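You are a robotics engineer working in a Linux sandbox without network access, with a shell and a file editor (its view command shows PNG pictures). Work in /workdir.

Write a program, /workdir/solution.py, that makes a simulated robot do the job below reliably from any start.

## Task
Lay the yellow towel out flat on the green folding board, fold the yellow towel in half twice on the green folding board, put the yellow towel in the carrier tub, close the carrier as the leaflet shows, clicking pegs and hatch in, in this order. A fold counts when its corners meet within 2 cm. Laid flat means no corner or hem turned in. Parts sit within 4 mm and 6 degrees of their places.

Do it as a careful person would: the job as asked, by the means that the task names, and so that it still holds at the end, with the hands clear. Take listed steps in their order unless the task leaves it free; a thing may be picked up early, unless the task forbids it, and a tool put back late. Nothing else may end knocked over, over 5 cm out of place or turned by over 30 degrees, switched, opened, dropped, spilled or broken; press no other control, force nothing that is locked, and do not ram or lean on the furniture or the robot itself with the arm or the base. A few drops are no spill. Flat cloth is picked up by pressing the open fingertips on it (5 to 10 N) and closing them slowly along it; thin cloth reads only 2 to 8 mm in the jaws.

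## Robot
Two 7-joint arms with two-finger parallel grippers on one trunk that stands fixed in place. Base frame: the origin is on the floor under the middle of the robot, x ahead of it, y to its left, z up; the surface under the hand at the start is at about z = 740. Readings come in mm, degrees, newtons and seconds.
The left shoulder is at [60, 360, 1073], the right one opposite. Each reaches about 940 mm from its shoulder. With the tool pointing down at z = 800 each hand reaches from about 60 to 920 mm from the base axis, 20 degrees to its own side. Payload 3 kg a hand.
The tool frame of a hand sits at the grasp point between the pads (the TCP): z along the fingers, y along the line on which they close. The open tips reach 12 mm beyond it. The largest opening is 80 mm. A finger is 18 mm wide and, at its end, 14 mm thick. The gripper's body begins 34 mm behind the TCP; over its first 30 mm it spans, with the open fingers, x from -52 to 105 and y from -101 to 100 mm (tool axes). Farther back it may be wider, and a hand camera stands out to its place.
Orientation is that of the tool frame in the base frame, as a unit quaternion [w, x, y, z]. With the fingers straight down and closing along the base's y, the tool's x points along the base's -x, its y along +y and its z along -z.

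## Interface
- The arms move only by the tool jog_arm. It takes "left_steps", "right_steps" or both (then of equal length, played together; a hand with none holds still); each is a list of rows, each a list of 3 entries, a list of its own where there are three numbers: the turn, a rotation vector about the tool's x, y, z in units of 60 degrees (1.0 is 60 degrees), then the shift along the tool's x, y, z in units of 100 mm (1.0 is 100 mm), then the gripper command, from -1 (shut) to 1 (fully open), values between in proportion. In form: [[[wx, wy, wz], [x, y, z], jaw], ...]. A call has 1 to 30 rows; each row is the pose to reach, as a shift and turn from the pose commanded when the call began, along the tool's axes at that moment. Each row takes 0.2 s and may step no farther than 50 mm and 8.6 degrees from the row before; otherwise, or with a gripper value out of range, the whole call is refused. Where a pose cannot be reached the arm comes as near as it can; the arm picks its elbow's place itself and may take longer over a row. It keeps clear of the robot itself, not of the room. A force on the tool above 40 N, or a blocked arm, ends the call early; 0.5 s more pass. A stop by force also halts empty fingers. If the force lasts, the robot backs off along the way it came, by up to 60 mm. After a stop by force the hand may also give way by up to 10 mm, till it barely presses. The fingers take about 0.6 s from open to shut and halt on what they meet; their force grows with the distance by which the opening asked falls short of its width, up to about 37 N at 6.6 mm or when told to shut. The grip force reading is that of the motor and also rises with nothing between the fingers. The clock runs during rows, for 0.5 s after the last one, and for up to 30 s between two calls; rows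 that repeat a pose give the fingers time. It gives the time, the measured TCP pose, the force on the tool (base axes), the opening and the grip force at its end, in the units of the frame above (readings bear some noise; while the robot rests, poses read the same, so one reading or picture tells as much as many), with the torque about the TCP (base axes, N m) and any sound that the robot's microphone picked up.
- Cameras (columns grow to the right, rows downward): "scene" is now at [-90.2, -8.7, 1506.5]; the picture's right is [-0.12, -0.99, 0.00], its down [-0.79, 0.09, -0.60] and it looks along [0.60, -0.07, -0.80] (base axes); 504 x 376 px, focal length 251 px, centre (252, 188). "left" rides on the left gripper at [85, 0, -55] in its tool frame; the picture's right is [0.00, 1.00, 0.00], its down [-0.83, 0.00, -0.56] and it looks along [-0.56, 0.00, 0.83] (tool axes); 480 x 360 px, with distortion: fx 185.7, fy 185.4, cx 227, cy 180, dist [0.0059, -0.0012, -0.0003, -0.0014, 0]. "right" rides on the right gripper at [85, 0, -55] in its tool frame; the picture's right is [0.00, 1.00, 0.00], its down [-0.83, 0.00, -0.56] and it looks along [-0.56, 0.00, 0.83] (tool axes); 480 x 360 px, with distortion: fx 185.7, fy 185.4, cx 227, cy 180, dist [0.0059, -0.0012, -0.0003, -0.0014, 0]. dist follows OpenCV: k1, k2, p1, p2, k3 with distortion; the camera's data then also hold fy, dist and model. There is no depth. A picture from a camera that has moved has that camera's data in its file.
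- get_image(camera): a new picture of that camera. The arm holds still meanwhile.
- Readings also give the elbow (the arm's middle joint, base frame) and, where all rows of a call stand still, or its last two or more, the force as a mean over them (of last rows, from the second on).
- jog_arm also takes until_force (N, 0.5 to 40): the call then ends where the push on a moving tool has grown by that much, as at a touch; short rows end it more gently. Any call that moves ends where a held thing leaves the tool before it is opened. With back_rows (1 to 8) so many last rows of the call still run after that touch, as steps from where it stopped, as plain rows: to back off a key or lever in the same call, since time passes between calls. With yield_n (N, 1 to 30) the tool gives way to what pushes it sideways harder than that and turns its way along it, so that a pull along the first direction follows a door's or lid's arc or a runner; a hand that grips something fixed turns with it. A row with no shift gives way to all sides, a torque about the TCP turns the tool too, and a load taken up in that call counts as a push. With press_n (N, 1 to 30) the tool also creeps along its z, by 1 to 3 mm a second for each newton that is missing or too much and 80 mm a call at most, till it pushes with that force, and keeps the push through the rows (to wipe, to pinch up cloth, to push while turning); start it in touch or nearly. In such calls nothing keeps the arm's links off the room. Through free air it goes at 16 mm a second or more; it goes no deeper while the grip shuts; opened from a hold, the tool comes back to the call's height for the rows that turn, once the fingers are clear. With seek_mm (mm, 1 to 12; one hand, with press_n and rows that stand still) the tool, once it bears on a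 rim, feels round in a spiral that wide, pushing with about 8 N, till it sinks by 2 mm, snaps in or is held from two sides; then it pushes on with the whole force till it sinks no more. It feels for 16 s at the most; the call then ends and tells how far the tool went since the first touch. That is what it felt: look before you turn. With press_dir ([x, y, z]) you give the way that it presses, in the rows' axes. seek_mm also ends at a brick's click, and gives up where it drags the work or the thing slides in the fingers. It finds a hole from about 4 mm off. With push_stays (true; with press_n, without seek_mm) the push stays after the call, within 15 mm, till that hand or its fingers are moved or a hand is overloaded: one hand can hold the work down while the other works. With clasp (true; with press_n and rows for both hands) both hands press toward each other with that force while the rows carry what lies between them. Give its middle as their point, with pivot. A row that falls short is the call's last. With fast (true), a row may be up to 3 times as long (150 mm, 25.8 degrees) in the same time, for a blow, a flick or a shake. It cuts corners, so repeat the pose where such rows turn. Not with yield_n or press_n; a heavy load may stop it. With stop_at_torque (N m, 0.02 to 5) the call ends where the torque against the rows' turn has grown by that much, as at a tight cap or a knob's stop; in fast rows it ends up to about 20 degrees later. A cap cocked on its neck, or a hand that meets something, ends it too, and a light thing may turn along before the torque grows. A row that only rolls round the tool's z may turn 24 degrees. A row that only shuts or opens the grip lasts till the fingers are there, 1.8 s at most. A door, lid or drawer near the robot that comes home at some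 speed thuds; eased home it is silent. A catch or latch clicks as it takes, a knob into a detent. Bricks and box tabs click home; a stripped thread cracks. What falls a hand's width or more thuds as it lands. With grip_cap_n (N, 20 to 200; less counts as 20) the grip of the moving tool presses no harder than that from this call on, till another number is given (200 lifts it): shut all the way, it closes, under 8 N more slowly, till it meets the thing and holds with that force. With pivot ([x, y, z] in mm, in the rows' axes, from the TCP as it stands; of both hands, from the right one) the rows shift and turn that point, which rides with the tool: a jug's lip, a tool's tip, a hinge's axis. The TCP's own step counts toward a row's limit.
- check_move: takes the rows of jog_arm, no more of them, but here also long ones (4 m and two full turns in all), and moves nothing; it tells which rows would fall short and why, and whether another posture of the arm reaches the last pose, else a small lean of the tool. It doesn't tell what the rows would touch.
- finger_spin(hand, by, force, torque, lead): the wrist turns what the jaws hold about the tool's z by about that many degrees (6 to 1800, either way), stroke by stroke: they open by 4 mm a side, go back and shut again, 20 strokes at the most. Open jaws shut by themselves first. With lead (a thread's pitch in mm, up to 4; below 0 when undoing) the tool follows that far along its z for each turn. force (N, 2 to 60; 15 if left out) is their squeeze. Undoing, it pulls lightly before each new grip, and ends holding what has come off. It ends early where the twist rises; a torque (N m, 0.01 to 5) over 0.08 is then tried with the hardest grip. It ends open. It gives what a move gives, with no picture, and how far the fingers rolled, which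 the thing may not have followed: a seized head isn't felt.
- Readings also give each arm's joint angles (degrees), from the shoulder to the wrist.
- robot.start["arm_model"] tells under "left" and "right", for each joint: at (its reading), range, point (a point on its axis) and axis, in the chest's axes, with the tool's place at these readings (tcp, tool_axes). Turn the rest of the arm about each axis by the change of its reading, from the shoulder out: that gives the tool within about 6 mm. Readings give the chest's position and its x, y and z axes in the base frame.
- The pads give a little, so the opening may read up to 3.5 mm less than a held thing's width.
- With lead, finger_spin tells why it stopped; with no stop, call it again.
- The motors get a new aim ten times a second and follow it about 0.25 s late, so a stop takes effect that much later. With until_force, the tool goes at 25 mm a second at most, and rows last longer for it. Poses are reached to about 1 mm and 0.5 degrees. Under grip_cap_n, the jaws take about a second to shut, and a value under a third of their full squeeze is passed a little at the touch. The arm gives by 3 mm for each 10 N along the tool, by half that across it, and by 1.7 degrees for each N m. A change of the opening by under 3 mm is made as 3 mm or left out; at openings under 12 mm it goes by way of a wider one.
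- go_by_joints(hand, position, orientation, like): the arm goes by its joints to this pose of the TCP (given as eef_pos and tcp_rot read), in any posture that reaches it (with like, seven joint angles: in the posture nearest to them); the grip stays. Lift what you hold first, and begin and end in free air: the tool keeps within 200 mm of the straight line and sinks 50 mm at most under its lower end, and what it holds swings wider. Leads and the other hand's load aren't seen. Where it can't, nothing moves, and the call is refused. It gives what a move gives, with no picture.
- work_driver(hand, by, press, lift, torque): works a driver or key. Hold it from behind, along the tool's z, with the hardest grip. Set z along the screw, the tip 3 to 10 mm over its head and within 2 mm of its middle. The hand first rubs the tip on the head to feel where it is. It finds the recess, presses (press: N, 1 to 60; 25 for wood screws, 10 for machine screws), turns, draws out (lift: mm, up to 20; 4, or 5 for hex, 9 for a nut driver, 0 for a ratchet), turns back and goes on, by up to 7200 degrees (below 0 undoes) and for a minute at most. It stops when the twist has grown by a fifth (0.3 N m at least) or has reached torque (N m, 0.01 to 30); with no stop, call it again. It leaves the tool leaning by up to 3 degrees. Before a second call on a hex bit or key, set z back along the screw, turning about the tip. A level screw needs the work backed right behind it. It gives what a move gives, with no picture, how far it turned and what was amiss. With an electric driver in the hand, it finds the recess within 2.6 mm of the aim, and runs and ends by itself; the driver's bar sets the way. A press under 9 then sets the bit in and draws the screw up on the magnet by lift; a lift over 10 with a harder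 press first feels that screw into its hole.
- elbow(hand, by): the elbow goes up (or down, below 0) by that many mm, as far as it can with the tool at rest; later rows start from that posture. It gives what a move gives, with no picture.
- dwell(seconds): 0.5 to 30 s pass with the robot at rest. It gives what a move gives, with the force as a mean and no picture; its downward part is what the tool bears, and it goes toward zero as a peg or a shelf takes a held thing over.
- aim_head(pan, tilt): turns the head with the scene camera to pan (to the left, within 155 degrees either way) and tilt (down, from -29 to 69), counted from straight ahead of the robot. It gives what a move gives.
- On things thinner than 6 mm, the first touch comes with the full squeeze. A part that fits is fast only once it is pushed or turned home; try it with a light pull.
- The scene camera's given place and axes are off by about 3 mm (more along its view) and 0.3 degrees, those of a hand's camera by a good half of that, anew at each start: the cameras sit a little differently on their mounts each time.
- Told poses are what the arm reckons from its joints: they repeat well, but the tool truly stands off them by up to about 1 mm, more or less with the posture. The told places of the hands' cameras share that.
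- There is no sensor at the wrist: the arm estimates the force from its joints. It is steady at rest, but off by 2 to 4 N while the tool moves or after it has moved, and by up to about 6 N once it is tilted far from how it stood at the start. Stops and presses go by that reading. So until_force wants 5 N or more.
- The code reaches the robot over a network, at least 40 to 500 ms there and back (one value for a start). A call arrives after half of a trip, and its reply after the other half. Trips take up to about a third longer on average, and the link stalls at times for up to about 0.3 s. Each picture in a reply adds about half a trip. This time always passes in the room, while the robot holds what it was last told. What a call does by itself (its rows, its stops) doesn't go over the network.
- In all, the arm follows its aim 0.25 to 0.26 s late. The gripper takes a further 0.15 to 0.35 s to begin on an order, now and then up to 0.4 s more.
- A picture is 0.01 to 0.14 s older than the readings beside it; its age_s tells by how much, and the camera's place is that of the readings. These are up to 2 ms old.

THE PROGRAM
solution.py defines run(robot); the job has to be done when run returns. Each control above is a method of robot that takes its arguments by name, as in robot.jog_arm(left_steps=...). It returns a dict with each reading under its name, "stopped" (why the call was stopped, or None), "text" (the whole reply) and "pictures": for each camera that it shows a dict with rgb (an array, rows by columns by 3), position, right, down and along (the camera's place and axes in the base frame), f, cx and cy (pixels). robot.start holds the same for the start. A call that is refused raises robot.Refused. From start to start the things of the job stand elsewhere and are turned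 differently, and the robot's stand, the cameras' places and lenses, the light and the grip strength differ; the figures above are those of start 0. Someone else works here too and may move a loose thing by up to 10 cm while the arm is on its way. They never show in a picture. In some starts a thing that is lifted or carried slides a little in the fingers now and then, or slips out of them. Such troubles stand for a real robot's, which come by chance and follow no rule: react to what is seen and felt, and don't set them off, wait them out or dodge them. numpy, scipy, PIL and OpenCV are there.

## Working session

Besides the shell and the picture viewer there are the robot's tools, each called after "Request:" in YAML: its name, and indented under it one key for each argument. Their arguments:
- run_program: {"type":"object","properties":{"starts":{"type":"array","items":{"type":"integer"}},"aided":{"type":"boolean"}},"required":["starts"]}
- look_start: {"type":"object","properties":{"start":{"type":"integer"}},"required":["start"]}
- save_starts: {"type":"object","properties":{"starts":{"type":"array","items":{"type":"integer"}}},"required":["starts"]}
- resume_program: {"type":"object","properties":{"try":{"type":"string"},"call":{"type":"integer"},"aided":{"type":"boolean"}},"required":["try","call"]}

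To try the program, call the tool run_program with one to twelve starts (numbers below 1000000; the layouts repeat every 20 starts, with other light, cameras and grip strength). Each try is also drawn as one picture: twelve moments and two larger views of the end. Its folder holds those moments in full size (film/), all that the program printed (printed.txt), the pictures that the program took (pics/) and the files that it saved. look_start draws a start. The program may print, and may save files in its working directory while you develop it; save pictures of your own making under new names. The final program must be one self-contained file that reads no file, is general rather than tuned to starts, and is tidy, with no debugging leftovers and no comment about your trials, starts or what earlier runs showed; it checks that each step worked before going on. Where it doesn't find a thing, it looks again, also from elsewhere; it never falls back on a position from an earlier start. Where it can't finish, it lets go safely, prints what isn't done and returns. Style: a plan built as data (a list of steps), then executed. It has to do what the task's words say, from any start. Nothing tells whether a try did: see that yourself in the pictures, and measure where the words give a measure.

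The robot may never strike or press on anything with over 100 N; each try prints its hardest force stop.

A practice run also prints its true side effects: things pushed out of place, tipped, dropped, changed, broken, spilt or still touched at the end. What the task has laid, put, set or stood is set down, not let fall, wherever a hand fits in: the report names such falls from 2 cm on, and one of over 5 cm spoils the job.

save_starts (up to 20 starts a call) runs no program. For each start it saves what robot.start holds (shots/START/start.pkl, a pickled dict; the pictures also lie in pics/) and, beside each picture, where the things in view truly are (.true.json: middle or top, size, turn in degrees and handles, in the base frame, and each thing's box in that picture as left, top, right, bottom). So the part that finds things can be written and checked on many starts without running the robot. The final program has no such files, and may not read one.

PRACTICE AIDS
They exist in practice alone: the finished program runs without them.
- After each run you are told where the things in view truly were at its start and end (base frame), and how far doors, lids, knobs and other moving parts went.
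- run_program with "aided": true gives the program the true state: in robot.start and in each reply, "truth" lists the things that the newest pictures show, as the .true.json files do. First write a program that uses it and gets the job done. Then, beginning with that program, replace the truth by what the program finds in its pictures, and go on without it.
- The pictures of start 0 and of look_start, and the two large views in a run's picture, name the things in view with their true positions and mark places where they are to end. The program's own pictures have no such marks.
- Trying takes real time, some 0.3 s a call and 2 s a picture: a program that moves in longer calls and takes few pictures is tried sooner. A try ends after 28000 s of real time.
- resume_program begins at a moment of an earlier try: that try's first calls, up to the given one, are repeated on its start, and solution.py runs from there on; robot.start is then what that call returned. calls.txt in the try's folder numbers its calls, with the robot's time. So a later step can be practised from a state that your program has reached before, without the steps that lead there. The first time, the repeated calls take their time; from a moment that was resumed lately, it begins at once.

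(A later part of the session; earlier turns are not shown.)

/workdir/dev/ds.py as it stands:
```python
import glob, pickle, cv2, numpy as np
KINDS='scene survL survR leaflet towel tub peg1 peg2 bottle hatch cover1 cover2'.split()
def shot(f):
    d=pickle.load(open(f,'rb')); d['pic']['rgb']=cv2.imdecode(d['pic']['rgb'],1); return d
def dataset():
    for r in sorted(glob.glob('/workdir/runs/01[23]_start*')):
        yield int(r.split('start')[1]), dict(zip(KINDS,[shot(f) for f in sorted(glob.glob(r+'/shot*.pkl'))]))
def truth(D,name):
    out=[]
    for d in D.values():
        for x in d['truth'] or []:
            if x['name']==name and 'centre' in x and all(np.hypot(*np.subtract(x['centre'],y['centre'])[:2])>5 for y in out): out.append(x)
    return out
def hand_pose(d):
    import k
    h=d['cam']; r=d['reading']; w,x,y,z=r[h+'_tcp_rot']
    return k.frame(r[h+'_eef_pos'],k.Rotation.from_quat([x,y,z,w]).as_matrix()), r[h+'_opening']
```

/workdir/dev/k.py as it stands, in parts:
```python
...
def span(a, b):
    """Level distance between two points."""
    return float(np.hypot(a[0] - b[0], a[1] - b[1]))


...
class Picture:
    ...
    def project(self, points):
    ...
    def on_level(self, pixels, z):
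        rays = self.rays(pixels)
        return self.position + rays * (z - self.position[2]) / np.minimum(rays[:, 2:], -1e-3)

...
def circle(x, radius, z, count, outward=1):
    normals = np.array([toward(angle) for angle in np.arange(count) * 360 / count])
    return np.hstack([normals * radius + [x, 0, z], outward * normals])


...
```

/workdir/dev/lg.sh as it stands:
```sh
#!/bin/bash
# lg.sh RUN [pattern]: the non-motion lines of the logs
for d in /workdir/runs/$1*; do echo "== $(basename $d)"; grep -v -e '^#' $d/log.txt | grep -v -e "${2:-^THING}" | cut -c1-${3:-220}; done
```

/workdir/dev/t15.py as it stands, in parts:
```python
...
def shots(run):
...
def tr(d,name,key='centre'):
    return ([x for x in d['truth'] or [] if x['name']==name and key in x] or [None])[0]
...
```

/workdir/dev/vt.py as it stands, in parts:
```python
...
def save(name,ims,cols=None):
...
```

Request:
run_program:
  starts: [0,1,2,3,4,5]
  aided: true

```text
start 0: the program ran to its end; ended at 358 s after 174 calls; force stops 0; side effects: carrier towel is still touched; picture: runs/015_start0/film.png
truly, at the start (base frame, mm): yellow towel middle [444.0, 5.0, 764.0], its own corners [[580.0, -128.0, 759.0], [565.0, 176.0, 759.0], [404.0, 37.0, 764.0], [322.0, -129.0, 759.0]], 77% lying open; green folding board top [422.0, -27.0, 756.0], turned 90.0 degrees; carrier tub top [448.0, 328.0, 744.0], turned -90.0 degrees; carrier cover middle [465.0, -421.0, 795.0], turned 179.0 degrees; drinking bottle middle [643.0, 28.0, 757.0], turned 43.0 degrees; cover peg middle [653.0, 325.0, 750.0], turned 34.0 degrees; cover peg middle [649.0, 112.0, 750.0], turned 96.0 degrees; feeding hatch middle [657.0, -285.0, 776.0], turned 102.0 degrees; peg block middle [635.0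, 213.0, 751.0], turned -90.0 degrees; carrier tub middle [448.0, 328.0, 771.0], turned -90.0 degrees; bottle block middle [650.0, -253.0, 757.0], turned -78.0 degrees; leaflet middle [813.0, 35.0, 873.0], turned -90.0 degrees; green folding board middle [422.0, -27.0, 748.0], turned -90.0 degrees
truly, at the end (base frame, mm): yellow towel middle [409.0, 78.0, 771.0], its own corners [[364.0, 161.0, 809.0], [357.0, 129.0, 770.0], [357.0, 138.0, 777.0], [363.0, 180.0, 784.0]], 24% lying open; green folding board top [422.0, -27.0, 756.0], turned 90.0 degrees; carrier tub top [448.0, 328.0, 744.0], turned -90.0 degrees; carrier cover middle [465.0, -421.0, 795.0], turned 179.0 degrees; drinking bottle middle [643.0, 28.0, 757.0], turned 43.0 degrees; cover peg middle [653.0, 325.0, 750.0], turned 34.0 degrees; cover peg middle [649.0, 112.0, 750.0], turned 96.0 degrees; feeding hatch middle [657.0, -285.0, 776.0], turned 102.0 degrees; green folding board middle [422.0, -27.0, 748.0], turned -90.0 degrees; carrier tub middle [448.0, 328.0, 771.0], turned -90.0 degrees; peg block middle [635.0, 213.0, 751.0], turned -90.0 degrees; leaflet middle [813.0, 35.0, 873.0], turned -90.0 degrees

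start 1: the program ran to its end; ended at 298 s after 147 calls; force stops 0; side effects: none; picture: runs/015_start1/film.png
truly, at the start (base frame, mm): yellow towel middle [541.0, -67.0, 764.0], its own corners [[672.0, -204.0, 759.0], [666.0, 101.0, 759.0], [501.0, -34.0, 764.0], [415.0, -198.0, 759.0]], 77% lying open; green folding board top [533.0, -50.0, 756.0], turned 90.0 degrees; carrier tub top [548.0, 278.0, 744.0], turned -90.0 degrees; carrier cover middle [488.0, -441.0, 795.0], turned -1.0 degrees; drinking bottle middle [801.0, -411.0, 757.0], turned 103.0 degrees; cover peg middle [838.0, 141.0, 750.0], turned 162.0 degrees; cover peg middle [725.0, -134.0, 750.0], turned 121.0 degrees; feeding hatch middle [745.0, -279.0, 776.0], turned 97.0 degrees; carrier tub middle [548.0, 278.0, 771.0], turned -90.0 degrees; peg block middle [735.0, 163.0, 751.0], turned -90.0 degrees; green folding board middle [533.0, -50.0, 748.0], turned -90.0 degrees; bottle block middle [741.0, -246.0, 757.0], turned -83.0 degrees
truly, at the end (base frame, mm): yellow towel middle [535.0, 282.0, 765.0], its own corners [[463.0, 218.0, 773.0], [491.0, 210.0, 752.0], [471.0, 223.0, 760.0], [453.0, 227.0, 754.0]], 20% lying open; green folding board top [533.0, -50.0, 756.0], turned 90.0 degrees; carrier tub top [548.0, 278.0, 744.0], turned -90.0 degrees; carrier cover middle [488.0, -441.0, 795.0], turned -1.0 degrees; drinking bottle middle [801.0, -411.0, 757.0], turned 103.0 degrees; cover peg middle [838.0, 141.0, 750.0], turned 162.0 degrees; cover peg middle [725.0, -134.0, 750.0], turned 121.0 degrees; feeding hatch middle [745.0, -279.0, 776.0], turned 97.0 degrees; carrier tub middle [548.0, 278.0, 771.0], turned -90.0 degrees; peg block middle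 [735.0, 163.0, 751.0], turned -90.0 degrees; green folding board middle [533.0, -50.0, 748.0], turned -90.0 degrees

start 2: the program ran to its end; ended at 121 s after 70 calls; force stops 0; side effects: none; picture: runs/015_start2/film.png
truly, at the start (base frame, mm): yellow towel middle [579.0, 70.0, 764.0], its own corners [[714.0, -64.0, 759.0], [702.0, 240.0, 759.0], [539.0, 103.0, 764.0], [456.0, -63.0, 759.0]], 78% lying open; green folding board top [588.0, 98.0, 756.0], turned 90.0 degrees; carrier tub top [598.0, 428.0, 744.0], turned -90.0 degrees; carrier cover middle [598.0, -237.0, 795.0], turned -90.0 degrees; drinking bottle middle [780.0, 149.0, 757.0], turned 172.0 degrees; cover peg middle [837.0, 356.0, 750.0], turned -93.0 degrees; cover peg middle [813.0, 236.0, 750.0], turned -111.0 degrees; feeding hatch middle [791.0, -150.0, 776.0], turned 93.0 degrees; carrier tub middle [598.0, 428.0, 771.0], turned -90.0 degrees; green folding board middle [588.0, 98.0, 748.0], turned -90.0 degrees; bottle block middle [790.0, -117.0, 757.0], turned -87.0 degrees; peg block middle [785.0, 313.0, 751.0], turned -90.0 degrees
truly, at the end (base frame, mm): yellow towel middle [577.0, 65.0, 759.0], its own corners [[712.0, -108.0, 759.0], [702.0, 244.0, 759.0], [450.0, 241.0, 764.0], [457.0, -104.0, 759.0]], 99% lying open; green folding board top [588.0, 98.0, 756.0], turned 90.0 degrees; carrier tub top [598.0, 428.0, 744.0], turned -90.0 degrees; carrier cover middle [598.0, -237.0, 795.0], turned -90.0 degrees; drinking bottle middle [780.0, 149.0, 757.0], turned 172.0 degrees; cover peg middle [837.0, 356.0, 750.0], turned -93.0 degrees; feeding hatch middle [791.0, -150.0, 776.0], turned 93.0 degrees; green folding board middle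 [588.0, 98.0, 748.0], turned -90.0 degrees; bottle block middle [790.0, -117.0, 757.0], turned -87.0 degrees; leaflet middle [962.0, 82.0, 873.0], turned -87.0 degrees; peg block middle [785.0, 313.0, 751.0], turned -90.0 degrees; carrier tub middle [598.0, 428.0, 771.0], turned -90.0 degrees

start 3: the program ran to its end; ended at 265 s after 112 calls; force stops 0; side effects: none; picture: runs/015_start3/film.png
truly, at the start (base frame, mm): yellow towel middle [494.0, -95.0, 764.0], its own corners [[630.0, -228.0, 758.0], [615.0, 76.0, 759.0], [454.0, -63.0, 764.0], [372.0, -229.0, 759.0]], 77% lying open; green folding board top [470.0, -97.0, 756.0], turned 89.0 degrees; carrier tub top [498.0, 228.0, 744.0], turned -90.0 degrees; carrier cover middle [474.0, -508.0, 795.0], turned -167.0 degrees; drinking bottle middle [687.0, -255.0, 790.0], turned -97.0 degrees; cover peg middle [694.0, 270.0, 750.0], turned 6.0 degrees; cover peg middle [772.0, 200.0, 750.0], turned 0.0 degrees; feeding hatch middle [679.0, -325.0, 776.0], turned 83.0 degrees; bottle block middle [683.0, -293.0, 757.0], turned -97.0 degrees; green folding board middle [470.0, -97.0, 748.0], turned -91.0 degrees; carrier tub middle [498.0, 228.0, 771.0], turned -90.0 degrees; peg block middle [685.0, 113.0, 751.0], turned -90.0 degrees; leaflet middle [847.0, -102.0, 873.0], turned -87.0 degrees
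truly, at the end (base frame, mm): yellow towel middle [486.0, -102.0, 759.0], its own corners [[607.0, -287.0, 759.0], [615.0, 71.0, 759.0], [363.0, 77.0, 761.0], [355.0, -269.0, 759.0]], 97% lying open; green folding board top [470.0, -97.0, 756.0], turned 89.0 degrees; carrier tub top [498.0, 228.0, 744.0], turned -90.0 degrees; carrier cover middle [474.0, -508.0, 795.0], turned -167.0 degrees; drinking bottle middle [687.0, -255.0, 790.0], turned -97.0 degrees; cover peg middle [694.0, 270.0, 750.0], turned 6.0 degrees; cover peg middle [772.0, 200.0, 750.0], turned 0.0 degrees; feeding hatch middle [679.0, -325.0, 776.0], turned 83.0 degrees; peg block middle [685.0, 113.0, 751.0], turned -90.0 degrees; green folding board middle [470.0, -97.0, 748.0], turned -91.0 degrees; carrier tub middle [498.0, 228.0, 771.0], turned -90.0 degrees; leaflet middle [847.0, -102.0, 873.0], turned -87.0 degrees; bottle block middle [683.0, -293.0, 757.0], turned -97.0 degrees

start 4: the program ran to its end; ended at 279 s after 136 calls; force stops 0; side effects: none; picture: runs/015_start4/film.png
truly, at the start (base frame, mm): yellow towel middle [529.0, -53.0, 764.0], its own corners [[666.0, -186.0, 759.0], [649.0, 119.0, 759.0], [489.0, -21.0, 764.0], [408.0, -188.0, 759.0]], 78% lying open; green folding board top [525.0, -53.0, 756.0], turned 92.0 degrees; carrier tub top [548.0, 278.0, 744.0], turned -90.0 degrees; carrier cover middle [505.0, -450.0, 795.0], turned 102.0 degrees; drinking bottle middle [766.0, -143.0, 757.0], turned 57.0 degrees; cover peg middle [756.0, 49.0, 750.0], turned 151.0 degrees; cover peg middle [740.0, -13.0, 750.0], turned -149.0 degrees; feeding hatch middle [751.0, -320.0, 776.0], turned 94.0 degrees; carrier tub middle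 [548.0, 278.0, 771.0], turned -90.0 degrees; bottle block middle [748.0, -287.0, 757.0], turned -86.0 degrees; green folding board middle [525.0, -53.0, 748.0], turned -88.0 degrees; peg block middle [735.0, 163.0, 751.0], turned -90.0 degrees
truly, at the end (base frame, mm): yellow towel middle [533.0, 283.0, 764.0], its own corners [[467.0, 207.0, 779.0], [491.0, 211.0, 747.0], [480.0, 211.0, 772.0], [449.0, 224.0, 766.0]], 22% lying open; green folding board top [525.0, -50.0, 756.0], turned 92.0 degrees; carrier tub top [548.0, 278.0, 744.0], turned -90.0 degrees; carrier cover middle [505.0, -450.0, 795.0], turned 102.0 degrees; drinking bottle middle [766.0, -143.0, 757.0], turned 57.0 degrees; cover peg middle [756.0, 49.0, 750.0], turned 151.0 degrees; cover peg middle [740.0, -13.0, 750.0], turned -149.0 degrees; feeding hatch middle [751.0, -320.0, 776.0], turned 94.0 degrees; carrier tub middle [548.0, 278.0, 771.0], turned -90.0 degrees; peg block middle [735.0, 163.0, 751.0], turned -90.0 degrees; green folding board middle [525.0, -50.0, 748.0], turned -88.0 degrees

start 5: the program ran to its end; ended at 238 s after 130 calls; force stops 0; side effects: none; picture: runs/015_start5/film.png
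truly, at the start (base frame, mm): yellow towel middle [594.0, 105.0, 764.0], its own corners [[730.0, -28.0, 759.0], [715.0, 276.0, 759.0], [554.0, 137.0, 764.0], [472.0, -29.0, 759.0]], 77% lying open; green folding board top [588.0, 98.0, 756.0], turned 90.0 degrees; carrier tub top [598.0, 428.0, 744.0], turned -90.0 degrees; carrier cover middle [614.0, -295.0, 795.0], turned 4.0 degrees; drinking bottle middle [777.0, 82.0, 757.0], turned -166.0 degrees; cover peg middle [819.0, 424.0, 750.0], turned -57.0 degrees; cover peg middle [803.0, -2.0, 750.0], turned -20.0 degrees; feeding hatch middle [790.0, -156.0, 776.0], turned 92.0 degrees; carrier tub middle [598.0, 428.0, 771.0], turned -90.0 degrees; green folding board middle [588.0, 98.0, 748.0], turned -90.0 degrees; bottle block middle [789.0, -123.0, 757.0], turned -88.0 degrees; peg block middle [785.0, 313.0, 751.0], turned -90.0 degrees
truly, at the end (base frame, mm): yellow towel middle [585.0, 425.0, 758.0], its own corners [[520.0, 345.0, 760.0], [529.0, 336.0, 758.0], [524.0, 354.0, 755.0], [497.0, 368.0, 762.0]], 26% lying open; green folding board top [588.0, 98.0, 756.0], turned 90.0 degrees; carrier tub top [598.0, 428.0, 744.0], turned -90.0 degrees; carrier cover middle [614.0, -295.0, 795.0], turned 4.0 degrees; drinking bottle middle [777.0, 82.0, 757.0], turned -166.0 degrees; cover peg middle [819.0, 424.0, 750.0], turned -57.0 degrees; cover peg middle [803.0, -2.0, 750.0], turned -20.0 degrees; feeding hatch middle [790.0, -156.0, 776.0], turned 92.0 degrees; carrier tub middle [598.0, 428.0, 771.0], turned -90.0 degrees; peg block middle [785.0, 313.0, 751.0], turned -90.0 degrees; green folding board middle [588.0, 98.0, 748.0], turned -90.0 degrees
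```

```bash
cd /workdir; dev/lg.sh 015 '^SHAPE'
```

```text
== 015_start0
   TRUE1 [[404,37],[322,-129],[580,-128],[565,176]]
FLAP [383.9,23.4,759.7] [293.8,160.2,759.7]
   TRUE1 [[400,41],[323,-129],[580,-129],[566,176]]
   TRUE1 [[400,41],[323,-129],[580,-129],[566,176]]
FLAP [382.4,26.5,759.7] [299.9,159.2,759.7]
   TRUE1 [[315,173],[323,-130],[580,-129],[565,176]]
   TRUE1 [[315,173],[323,-130],[580,-129],[565,176]]
PULL 1 0.5 40.0
   TRUE1 [[315,173],[324,-147],[580,-165],[565,176]]
   TRUE1 [[315,173],[324,-147],[580,-165],[565,176]]
PULL 1 0.2 23.7
   TRUE1 [[314,169],[325,-169],[581,-171],[565,175]]
FLAP [564.9,-156.1,759.7] [586.6,-174.4,759.7]
   TRUE1 [[315,168],[337,-179],[589,-177],[567,171]]
SHIFT [-30.1,-9.1,0.]
   TRUE1 [[306,165],[315,-175],[566,-184],[535,171]]
   TRUE1 [[306,165],[315,-175],[566,-184],[535,171]]
PULL 2 0.8 26.7
   TRUE1 [[313,165],[315,-175],[566,-184],[559,170]]
== FOLD1
SHIFT 15
   TRUE2 B [[347,153],[351,-204]] T-B [[18,8],[21,11]]
LAYERS lower [[348.8,149.2],[352.2,-199.1]] upper [[359.5,167.7],[370.,-200.2]] across 16.9 backs [11.,17.8]
   TRUE2 B [[346,153],[350,-204]] T-B [[7,0],[9,6]]
LAYERS lower [[348.8,149.2],[352.2,-199.1]] upper [[351.6,161.5],[357.3,-202.5]] across 8.7 backs [2.9,5.1]
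   TRUE2 B [[346,153],[350,-204]] T-B [[6,1],[6,7]]
LAYERS lower [[348.8,149.2],[352.2,-199.1]] upper [[350.1,162.4],[355.1,-202.2]] across 10.1 backs [1.4,2.9]
== FOLD2
   TRUE4 BL [345,153,759] TL [5,-2,6] TR [16,31,13] BR [-1,11,21] GAP 34.9
== STOW 168
CHOOSE left 0 2.5
 quarter @ rotation)])
        ^^^^^^^^^^^^^^^^^^^^^^^^^^^^^^^^^^^^^^^^^^^^^^^^^^^^^^^^^^^^^^^^^^^^^^^^^^^^^^^^^^^^^^^^^^^^
  File "solution.py", line 1196, in take_edge
    self.check_hold([hand], 2.7 * layers)
    ~~~~~~~~~~~~~~~^^^^^^^^^^^^^^^^^^^^^^
  File "solution.py", line 1091, in check_hold
    raise Trouble('the towel is not in the jaws')
<run_path>.Trouble: the towel is not in the jaws

== 015_start1
   TRUE1 [[501,-34],[415,-198],[672,-204],[666,101]]
FLAP [490.6,-55.6,759.7] [396.,102.1,759.7]
   TRUE1 [[509,-39],[414,-198],[672,-204],[666,101]]
   TRUE1 [[509,-39],[414,-198],[672,-204],[666,101]]
FLAP [502.,-53.6,759.7] [403.1,102.6,759.7]
   TRUE1 [[415,107],[415,-198],[673,-205],[666,100]]
   TRUE1 [[415,107],[415,-198],[673,-205],[666,100]]
PULL 1 0.5 40.9
   TRUE1 [[415,107],[416,-222],[669,-224],[666,100]]
   TRUE1 [[415,107],[416,-222],[669,-224],[666,100]]
PULL 1 0.5 18.1
   TRUE1 [[414,105],[416,-235],[672,-253],[666,98]]
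PULL 1 0.2 8.5
   TRUE1 [[414,102],[417,-242],[672,-253],[666,98]]
== FOLD1
SHIFT 25
   TRUE2 B [[461,139],[464,-218]] T-B [[14,4],[16,11]]
LAYERS lower [[463.1,133.1],[466.1,-218.3]] upper [[472.7,146.3],[481.3,-215.6]] across 15.4 backs [9.8,15.3]
   TRUE2 B [[461,139],[463,-219]] T-B [[5,-1],[7,8]]
LAYERS lower [[463.1,133.1],[466.1,-218.3]] upper [[464.7,142.3],[469.,-218.3]] across 9.1 backs [1.7,2.9]
== FOLD2
   TRUE4 BL [460,138,759] TL [4,-5,9] TR [10,11,18] BR [-2,-3,18] GAP 18.4
== STOW 129
CHOOSE left 0 2.0
    | stopped in row 13 (left hand): the held thing left the tool; the commanded pose is now the measured one
   TRUE4 BL [491,210,752] TL [-20,13,8] TR [-38,17,2] BR [-28,8,21] GAP 41.6
== 015_start2
   TRUE1 [[539,103],[456,-63],[714,-64],[702,240]]
   TRUE1 [[539,103],[456,-63],[714,-64],[702,240]]
FLAP [532.8,91.8,759.7] [439.4,239.5,759.7]
   TRUE1 [[450,243],[456,-63],[714,-65],[702,240]]
   TRUE1 [[450,243],[456,-63],[714,-65],[702,240]]
PULL 1 0.5 41.1
CHOOSE left 4 1.7
   TRUE1 [[450,242],[456,-82],[713,-93],[702,240]]
   TRUE1 [[450,242],[456,-82],[713,-93],[702,240]]
PULL 1 0.5 15.3
CHOOSE left 4 1.7
   TRUE1 [[450,242],[456,-94],[712,-107],[702,239]]
PULL 1 0.2 12.6
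   TRUE1 [[450,241],[457,-105],[712,-107],[702,239]]
PULL 3 0.2 11.5
   TRUE1 [[450,241],[457,-104],[712,-108],[702,244]]
PULL 0 0.8 9.4
CHOOSE left 0 inf
tures
    hand, number, angles = self.hands.choose(hands, courses, opening, np.repeat(np.abs(leans), 2) / 8)
                           ~~~~~~~~~~~~~~~~~^^^^^^^^^^^^^^^^^^^^^^^^^^^^^^^^^^^^^^^^^^^^^^^^^^^^^^^^^^
  File "solution.py", line 551, in choose
    raise Trouble(f'there is no room to work at {courses[0][0][:3, 3].round()}')
<run_path>.Trouble: there is no room to work at [470. -41. 817.]

== 015_start3
   TRUE1 [[454,-63],[372,-229],[630,-228],[615,76]]
FLAP [436.4,-77.8,759.7] [342.5,61.,759.7]
   TRUE1 [[450,-57],[372,-229],[630,-228],[615,77]]
   TRUE1 [[450,-57],[372,-229],[630,-228],[615,77]]
FLAP [433.8,-73.6,759.7] [344.2,63.6,759.7]
   TRUE1 [[362,81],[373,-229],[630,-228],[615,76]]
   TRUE1 [[362,81],[373,-229],[630,-228],[615,76]]
PULL 1 0.5 37.7
   TRUE1 [[362,80],[374,-245],[630,-258],[615,75]]
PULL 1 0.5 19.7
   TRUE1 [[362,79],[374,-262],[630,-275],[616,75]]
PULL 2 0.2 11.8
   TRUE1 [[362,79],[378,-267],[637,-276],[616,75]]
PULL 0 0.8 12.7
   TRUE1 [[362,79],[371,-269],[629,-282],[615,74]]
PULL 0 0.8 11.2
   TRUE1 [[362,78],[366,-270],[624,-284],[615,74]]
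SHIFT [-18.6,0.3,0.]
   TRUE1 [[361,78],[355,-269],[606,-286],[600,72]]
PULL 2 0.8 18.6
Traceback (most recent call last):
  File "solution.py", line 1549, in run
    s = T.lay_flat()
  File "solution.py", line 1170, in lay_flat
    raise Trouble('the towel does not come to lie flat')
<run_path>.Trouble: the towel does not come to lie flat

== 015_start4
   TRUE1 [[489,-21],[408,-188],[666,-186],[649,119]]
   TRUE1 [[489,-21],[408,-188],[666,-186],[649,119]]
FLAP [480.6,-35.5,759.7] [385.3,113.3,759.7]
   TRUE1 [[399,119],[409,-188],[666,-186],[650,119]]
   TRUE1 [[399,119],[409,-188],[666,-186],[650,119]]
PULL 1 0.5 39.9
   TRUE1 [[399,119],[410,-210],[663,-203],[650,118]]
PULL 1 0.5 18.1
   TRUE1 [[398,116],[410,-227],[667,-231],[650,117]]
== FOLD1
SHIFT -5
   TRUE2 B [[450,103],[468,-253]] T-B [[16,6],[13,13]]
LAYERS lower [[452.5,100.3],[468.1,-248.9]] upper [[465.2,114.6],[481.4,-248.1]] across 13.8 backs [13.3,13.3]
   TRUE2 B [[449,103],[467,-254]] T-B [[7,3],[6,11]]
LAYERS lower [[452.5,100.3],[468.1,-248.9]] upper [[455.6,112.2],[472.7,-252.4]] across 8.1 backs [3.6,4.4]
   TRUE2 B [[449,103],[467,-253]] T-B [[4,4],[3,11]]
LAYERS lower [[452.5,100.3],[468.1,-248.9]] upper [[452.6,113.4],[469.6,-253.2]] across 8.7 backs [0.6,1.2]
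== FOLD2
CHOOSE left 1 1.8
   TRUE4 BL [448,102,759] TL [3,-5,7] TR [17,20,15] BR [6,5,19] GAP 28.7
== STOW 116
CHOOSE left 0 2.0
   TRUE4 BL [491,211,747] TL [-11,0,25] TR [-42,13,19] BR [-24,-4,32] GAP 44.0
   TRUE4 BL [491,211,747] TL [-11,0,25] TR [-42,13,19] BR [-24,-4,32] GAP 44.0
== 015_start5
   TRUE1 [[554,137],[472,-29],[730,-28],[715,276]]
   TRUE1 [[554,137],[472,-29],[730,-28],[715,276]]
FLAP [545.1,125.3,759.7] [452.7,270.9,759.7]
   TRUE1 [[464,275],[472,-29],[730,-29],[715,276]]
   TRUE1 [[464,275],[472,-29],[730,-29],[715,276]]
PULL 1 0.5 41.8
   TRUE1 [[464,275],[473,-53],[728,-60],[715,275]]
   TRUE1 [[464,275],[473,-53],[728,-60],[715,275]]
PULL 1 0.2 19.9
   TRUE1 [[464,274],[474,-71],[730,-65],[715,275]]
PULL 3 0.2 10.4
   TRUE1 [[464,274],[474,-71],[729,-68],[715,280]]
== FOLD1
SHIFT 20
    | stopped in row 8 (left hand): the held thing left the tool; the commanded pose is now the measured one
   TRUE2 B [[517,282],[522,-75]] T-B [[16,2],[16,9]]
LAYERS lower [[520.,278.9],[521.4,-71.]] upper [[531.8,289.3],[536.4,-69.7]] across 11.4 backs [11.9,15.]
   TRUE2 B [[515,282],[521,-75]] T-B [[8,2],[7,10]]
LAYERS lower [[520.,278.9],[521.4,-71.]] upper [[523.1,289.5],[525.2,-71.5]] across 10.2 backs [3.2,3.8]
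== FOLD2
   TRUE4 BL [515,281,759] TL [7,-2,7] TR [20,20,16] BR [7,6,17] GAP 28.3
== STOW 110
CHOOSE left 0 2.0
   TRUE4 BL [529,336,758] TL [-5,18,-3] TR [-32,32,4] BR [-9,9,2] GAP 45.3
   TRUE4 BL [529,336,758] TL [-5,18,-3] TR [-32,32,4] BR [-9,9,2] GAP 45.3
```

```bash
cd /workdir; cat > dev/t16.py <<'EOF'
import sys; sys.path.insert(0,'/workdir/dev')
import vt, numpy as np, cv2, k
from t15 import shots, tr
def view(p,d,z,w,h,res,c=None):
    t=tr(d,'yellow towel','own_corners'); C=np.array(t['own_corners'],float)
    c=t['centre'] if c is None else c
    u=np.arange(-w,w,res); v=np.arange(-h,h,res)
    g=np.dstack([c[0]-v[:,None]+0*u,c[1]-u+0*v[:,None],np.full((len(v),len(u)),z)])
    px=p.project(g).astype(np.float32); im=cv2.remap(p.rgb.clip(0,255).astype(np.uint8),px[...,0],px[...,1],cv2.INTER_CUBIC)
    for q,col in zip(p.on_level(p.project(C),z),((255,0,0),(0,0,255),(0,255,255),(255,0,255))):
        cv2.circle(im,(int((c[1]-q[1]+w)/res),int((c[0]-q[0]+h)/res)),3,col,-1)
    return im
if __name__=='__main__':
    ims=[]
    for a in sys.argv[2:]:
        r,ns=a.split(':'); S=shots(r)
        for n in ns.split(','):
            _,p,d=S[int(n[1:])] if n[0]=='i' else [s for s in S if s[0]==int(n)][0]
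            t=tr(d,'yellow towel','own_corners'); C=np.array(t['own_corners']); big=k.span(C[0],C[1])>80
            ims.append(view(p,d,C[:,2].mean(),200 if big else 125,150 if k.span(C[1],C[2])>80 else 90 if big else 125,0.5 if big else 0.6))
    vt.save('a',ims,int(sys.argv[1]))
EOF
python3 dev/t16.py 4 015_start1:i-3,i-1 015_start4:i-4,i-1 015_start5:i-3,i-1 015_start0:i-1; cp v/a.png v/b.png;  python3 dev/t16.py 2 015_start5:i-6,i-5 015_start0:i-4 015_start3:i4
```

```text
(no output)
```

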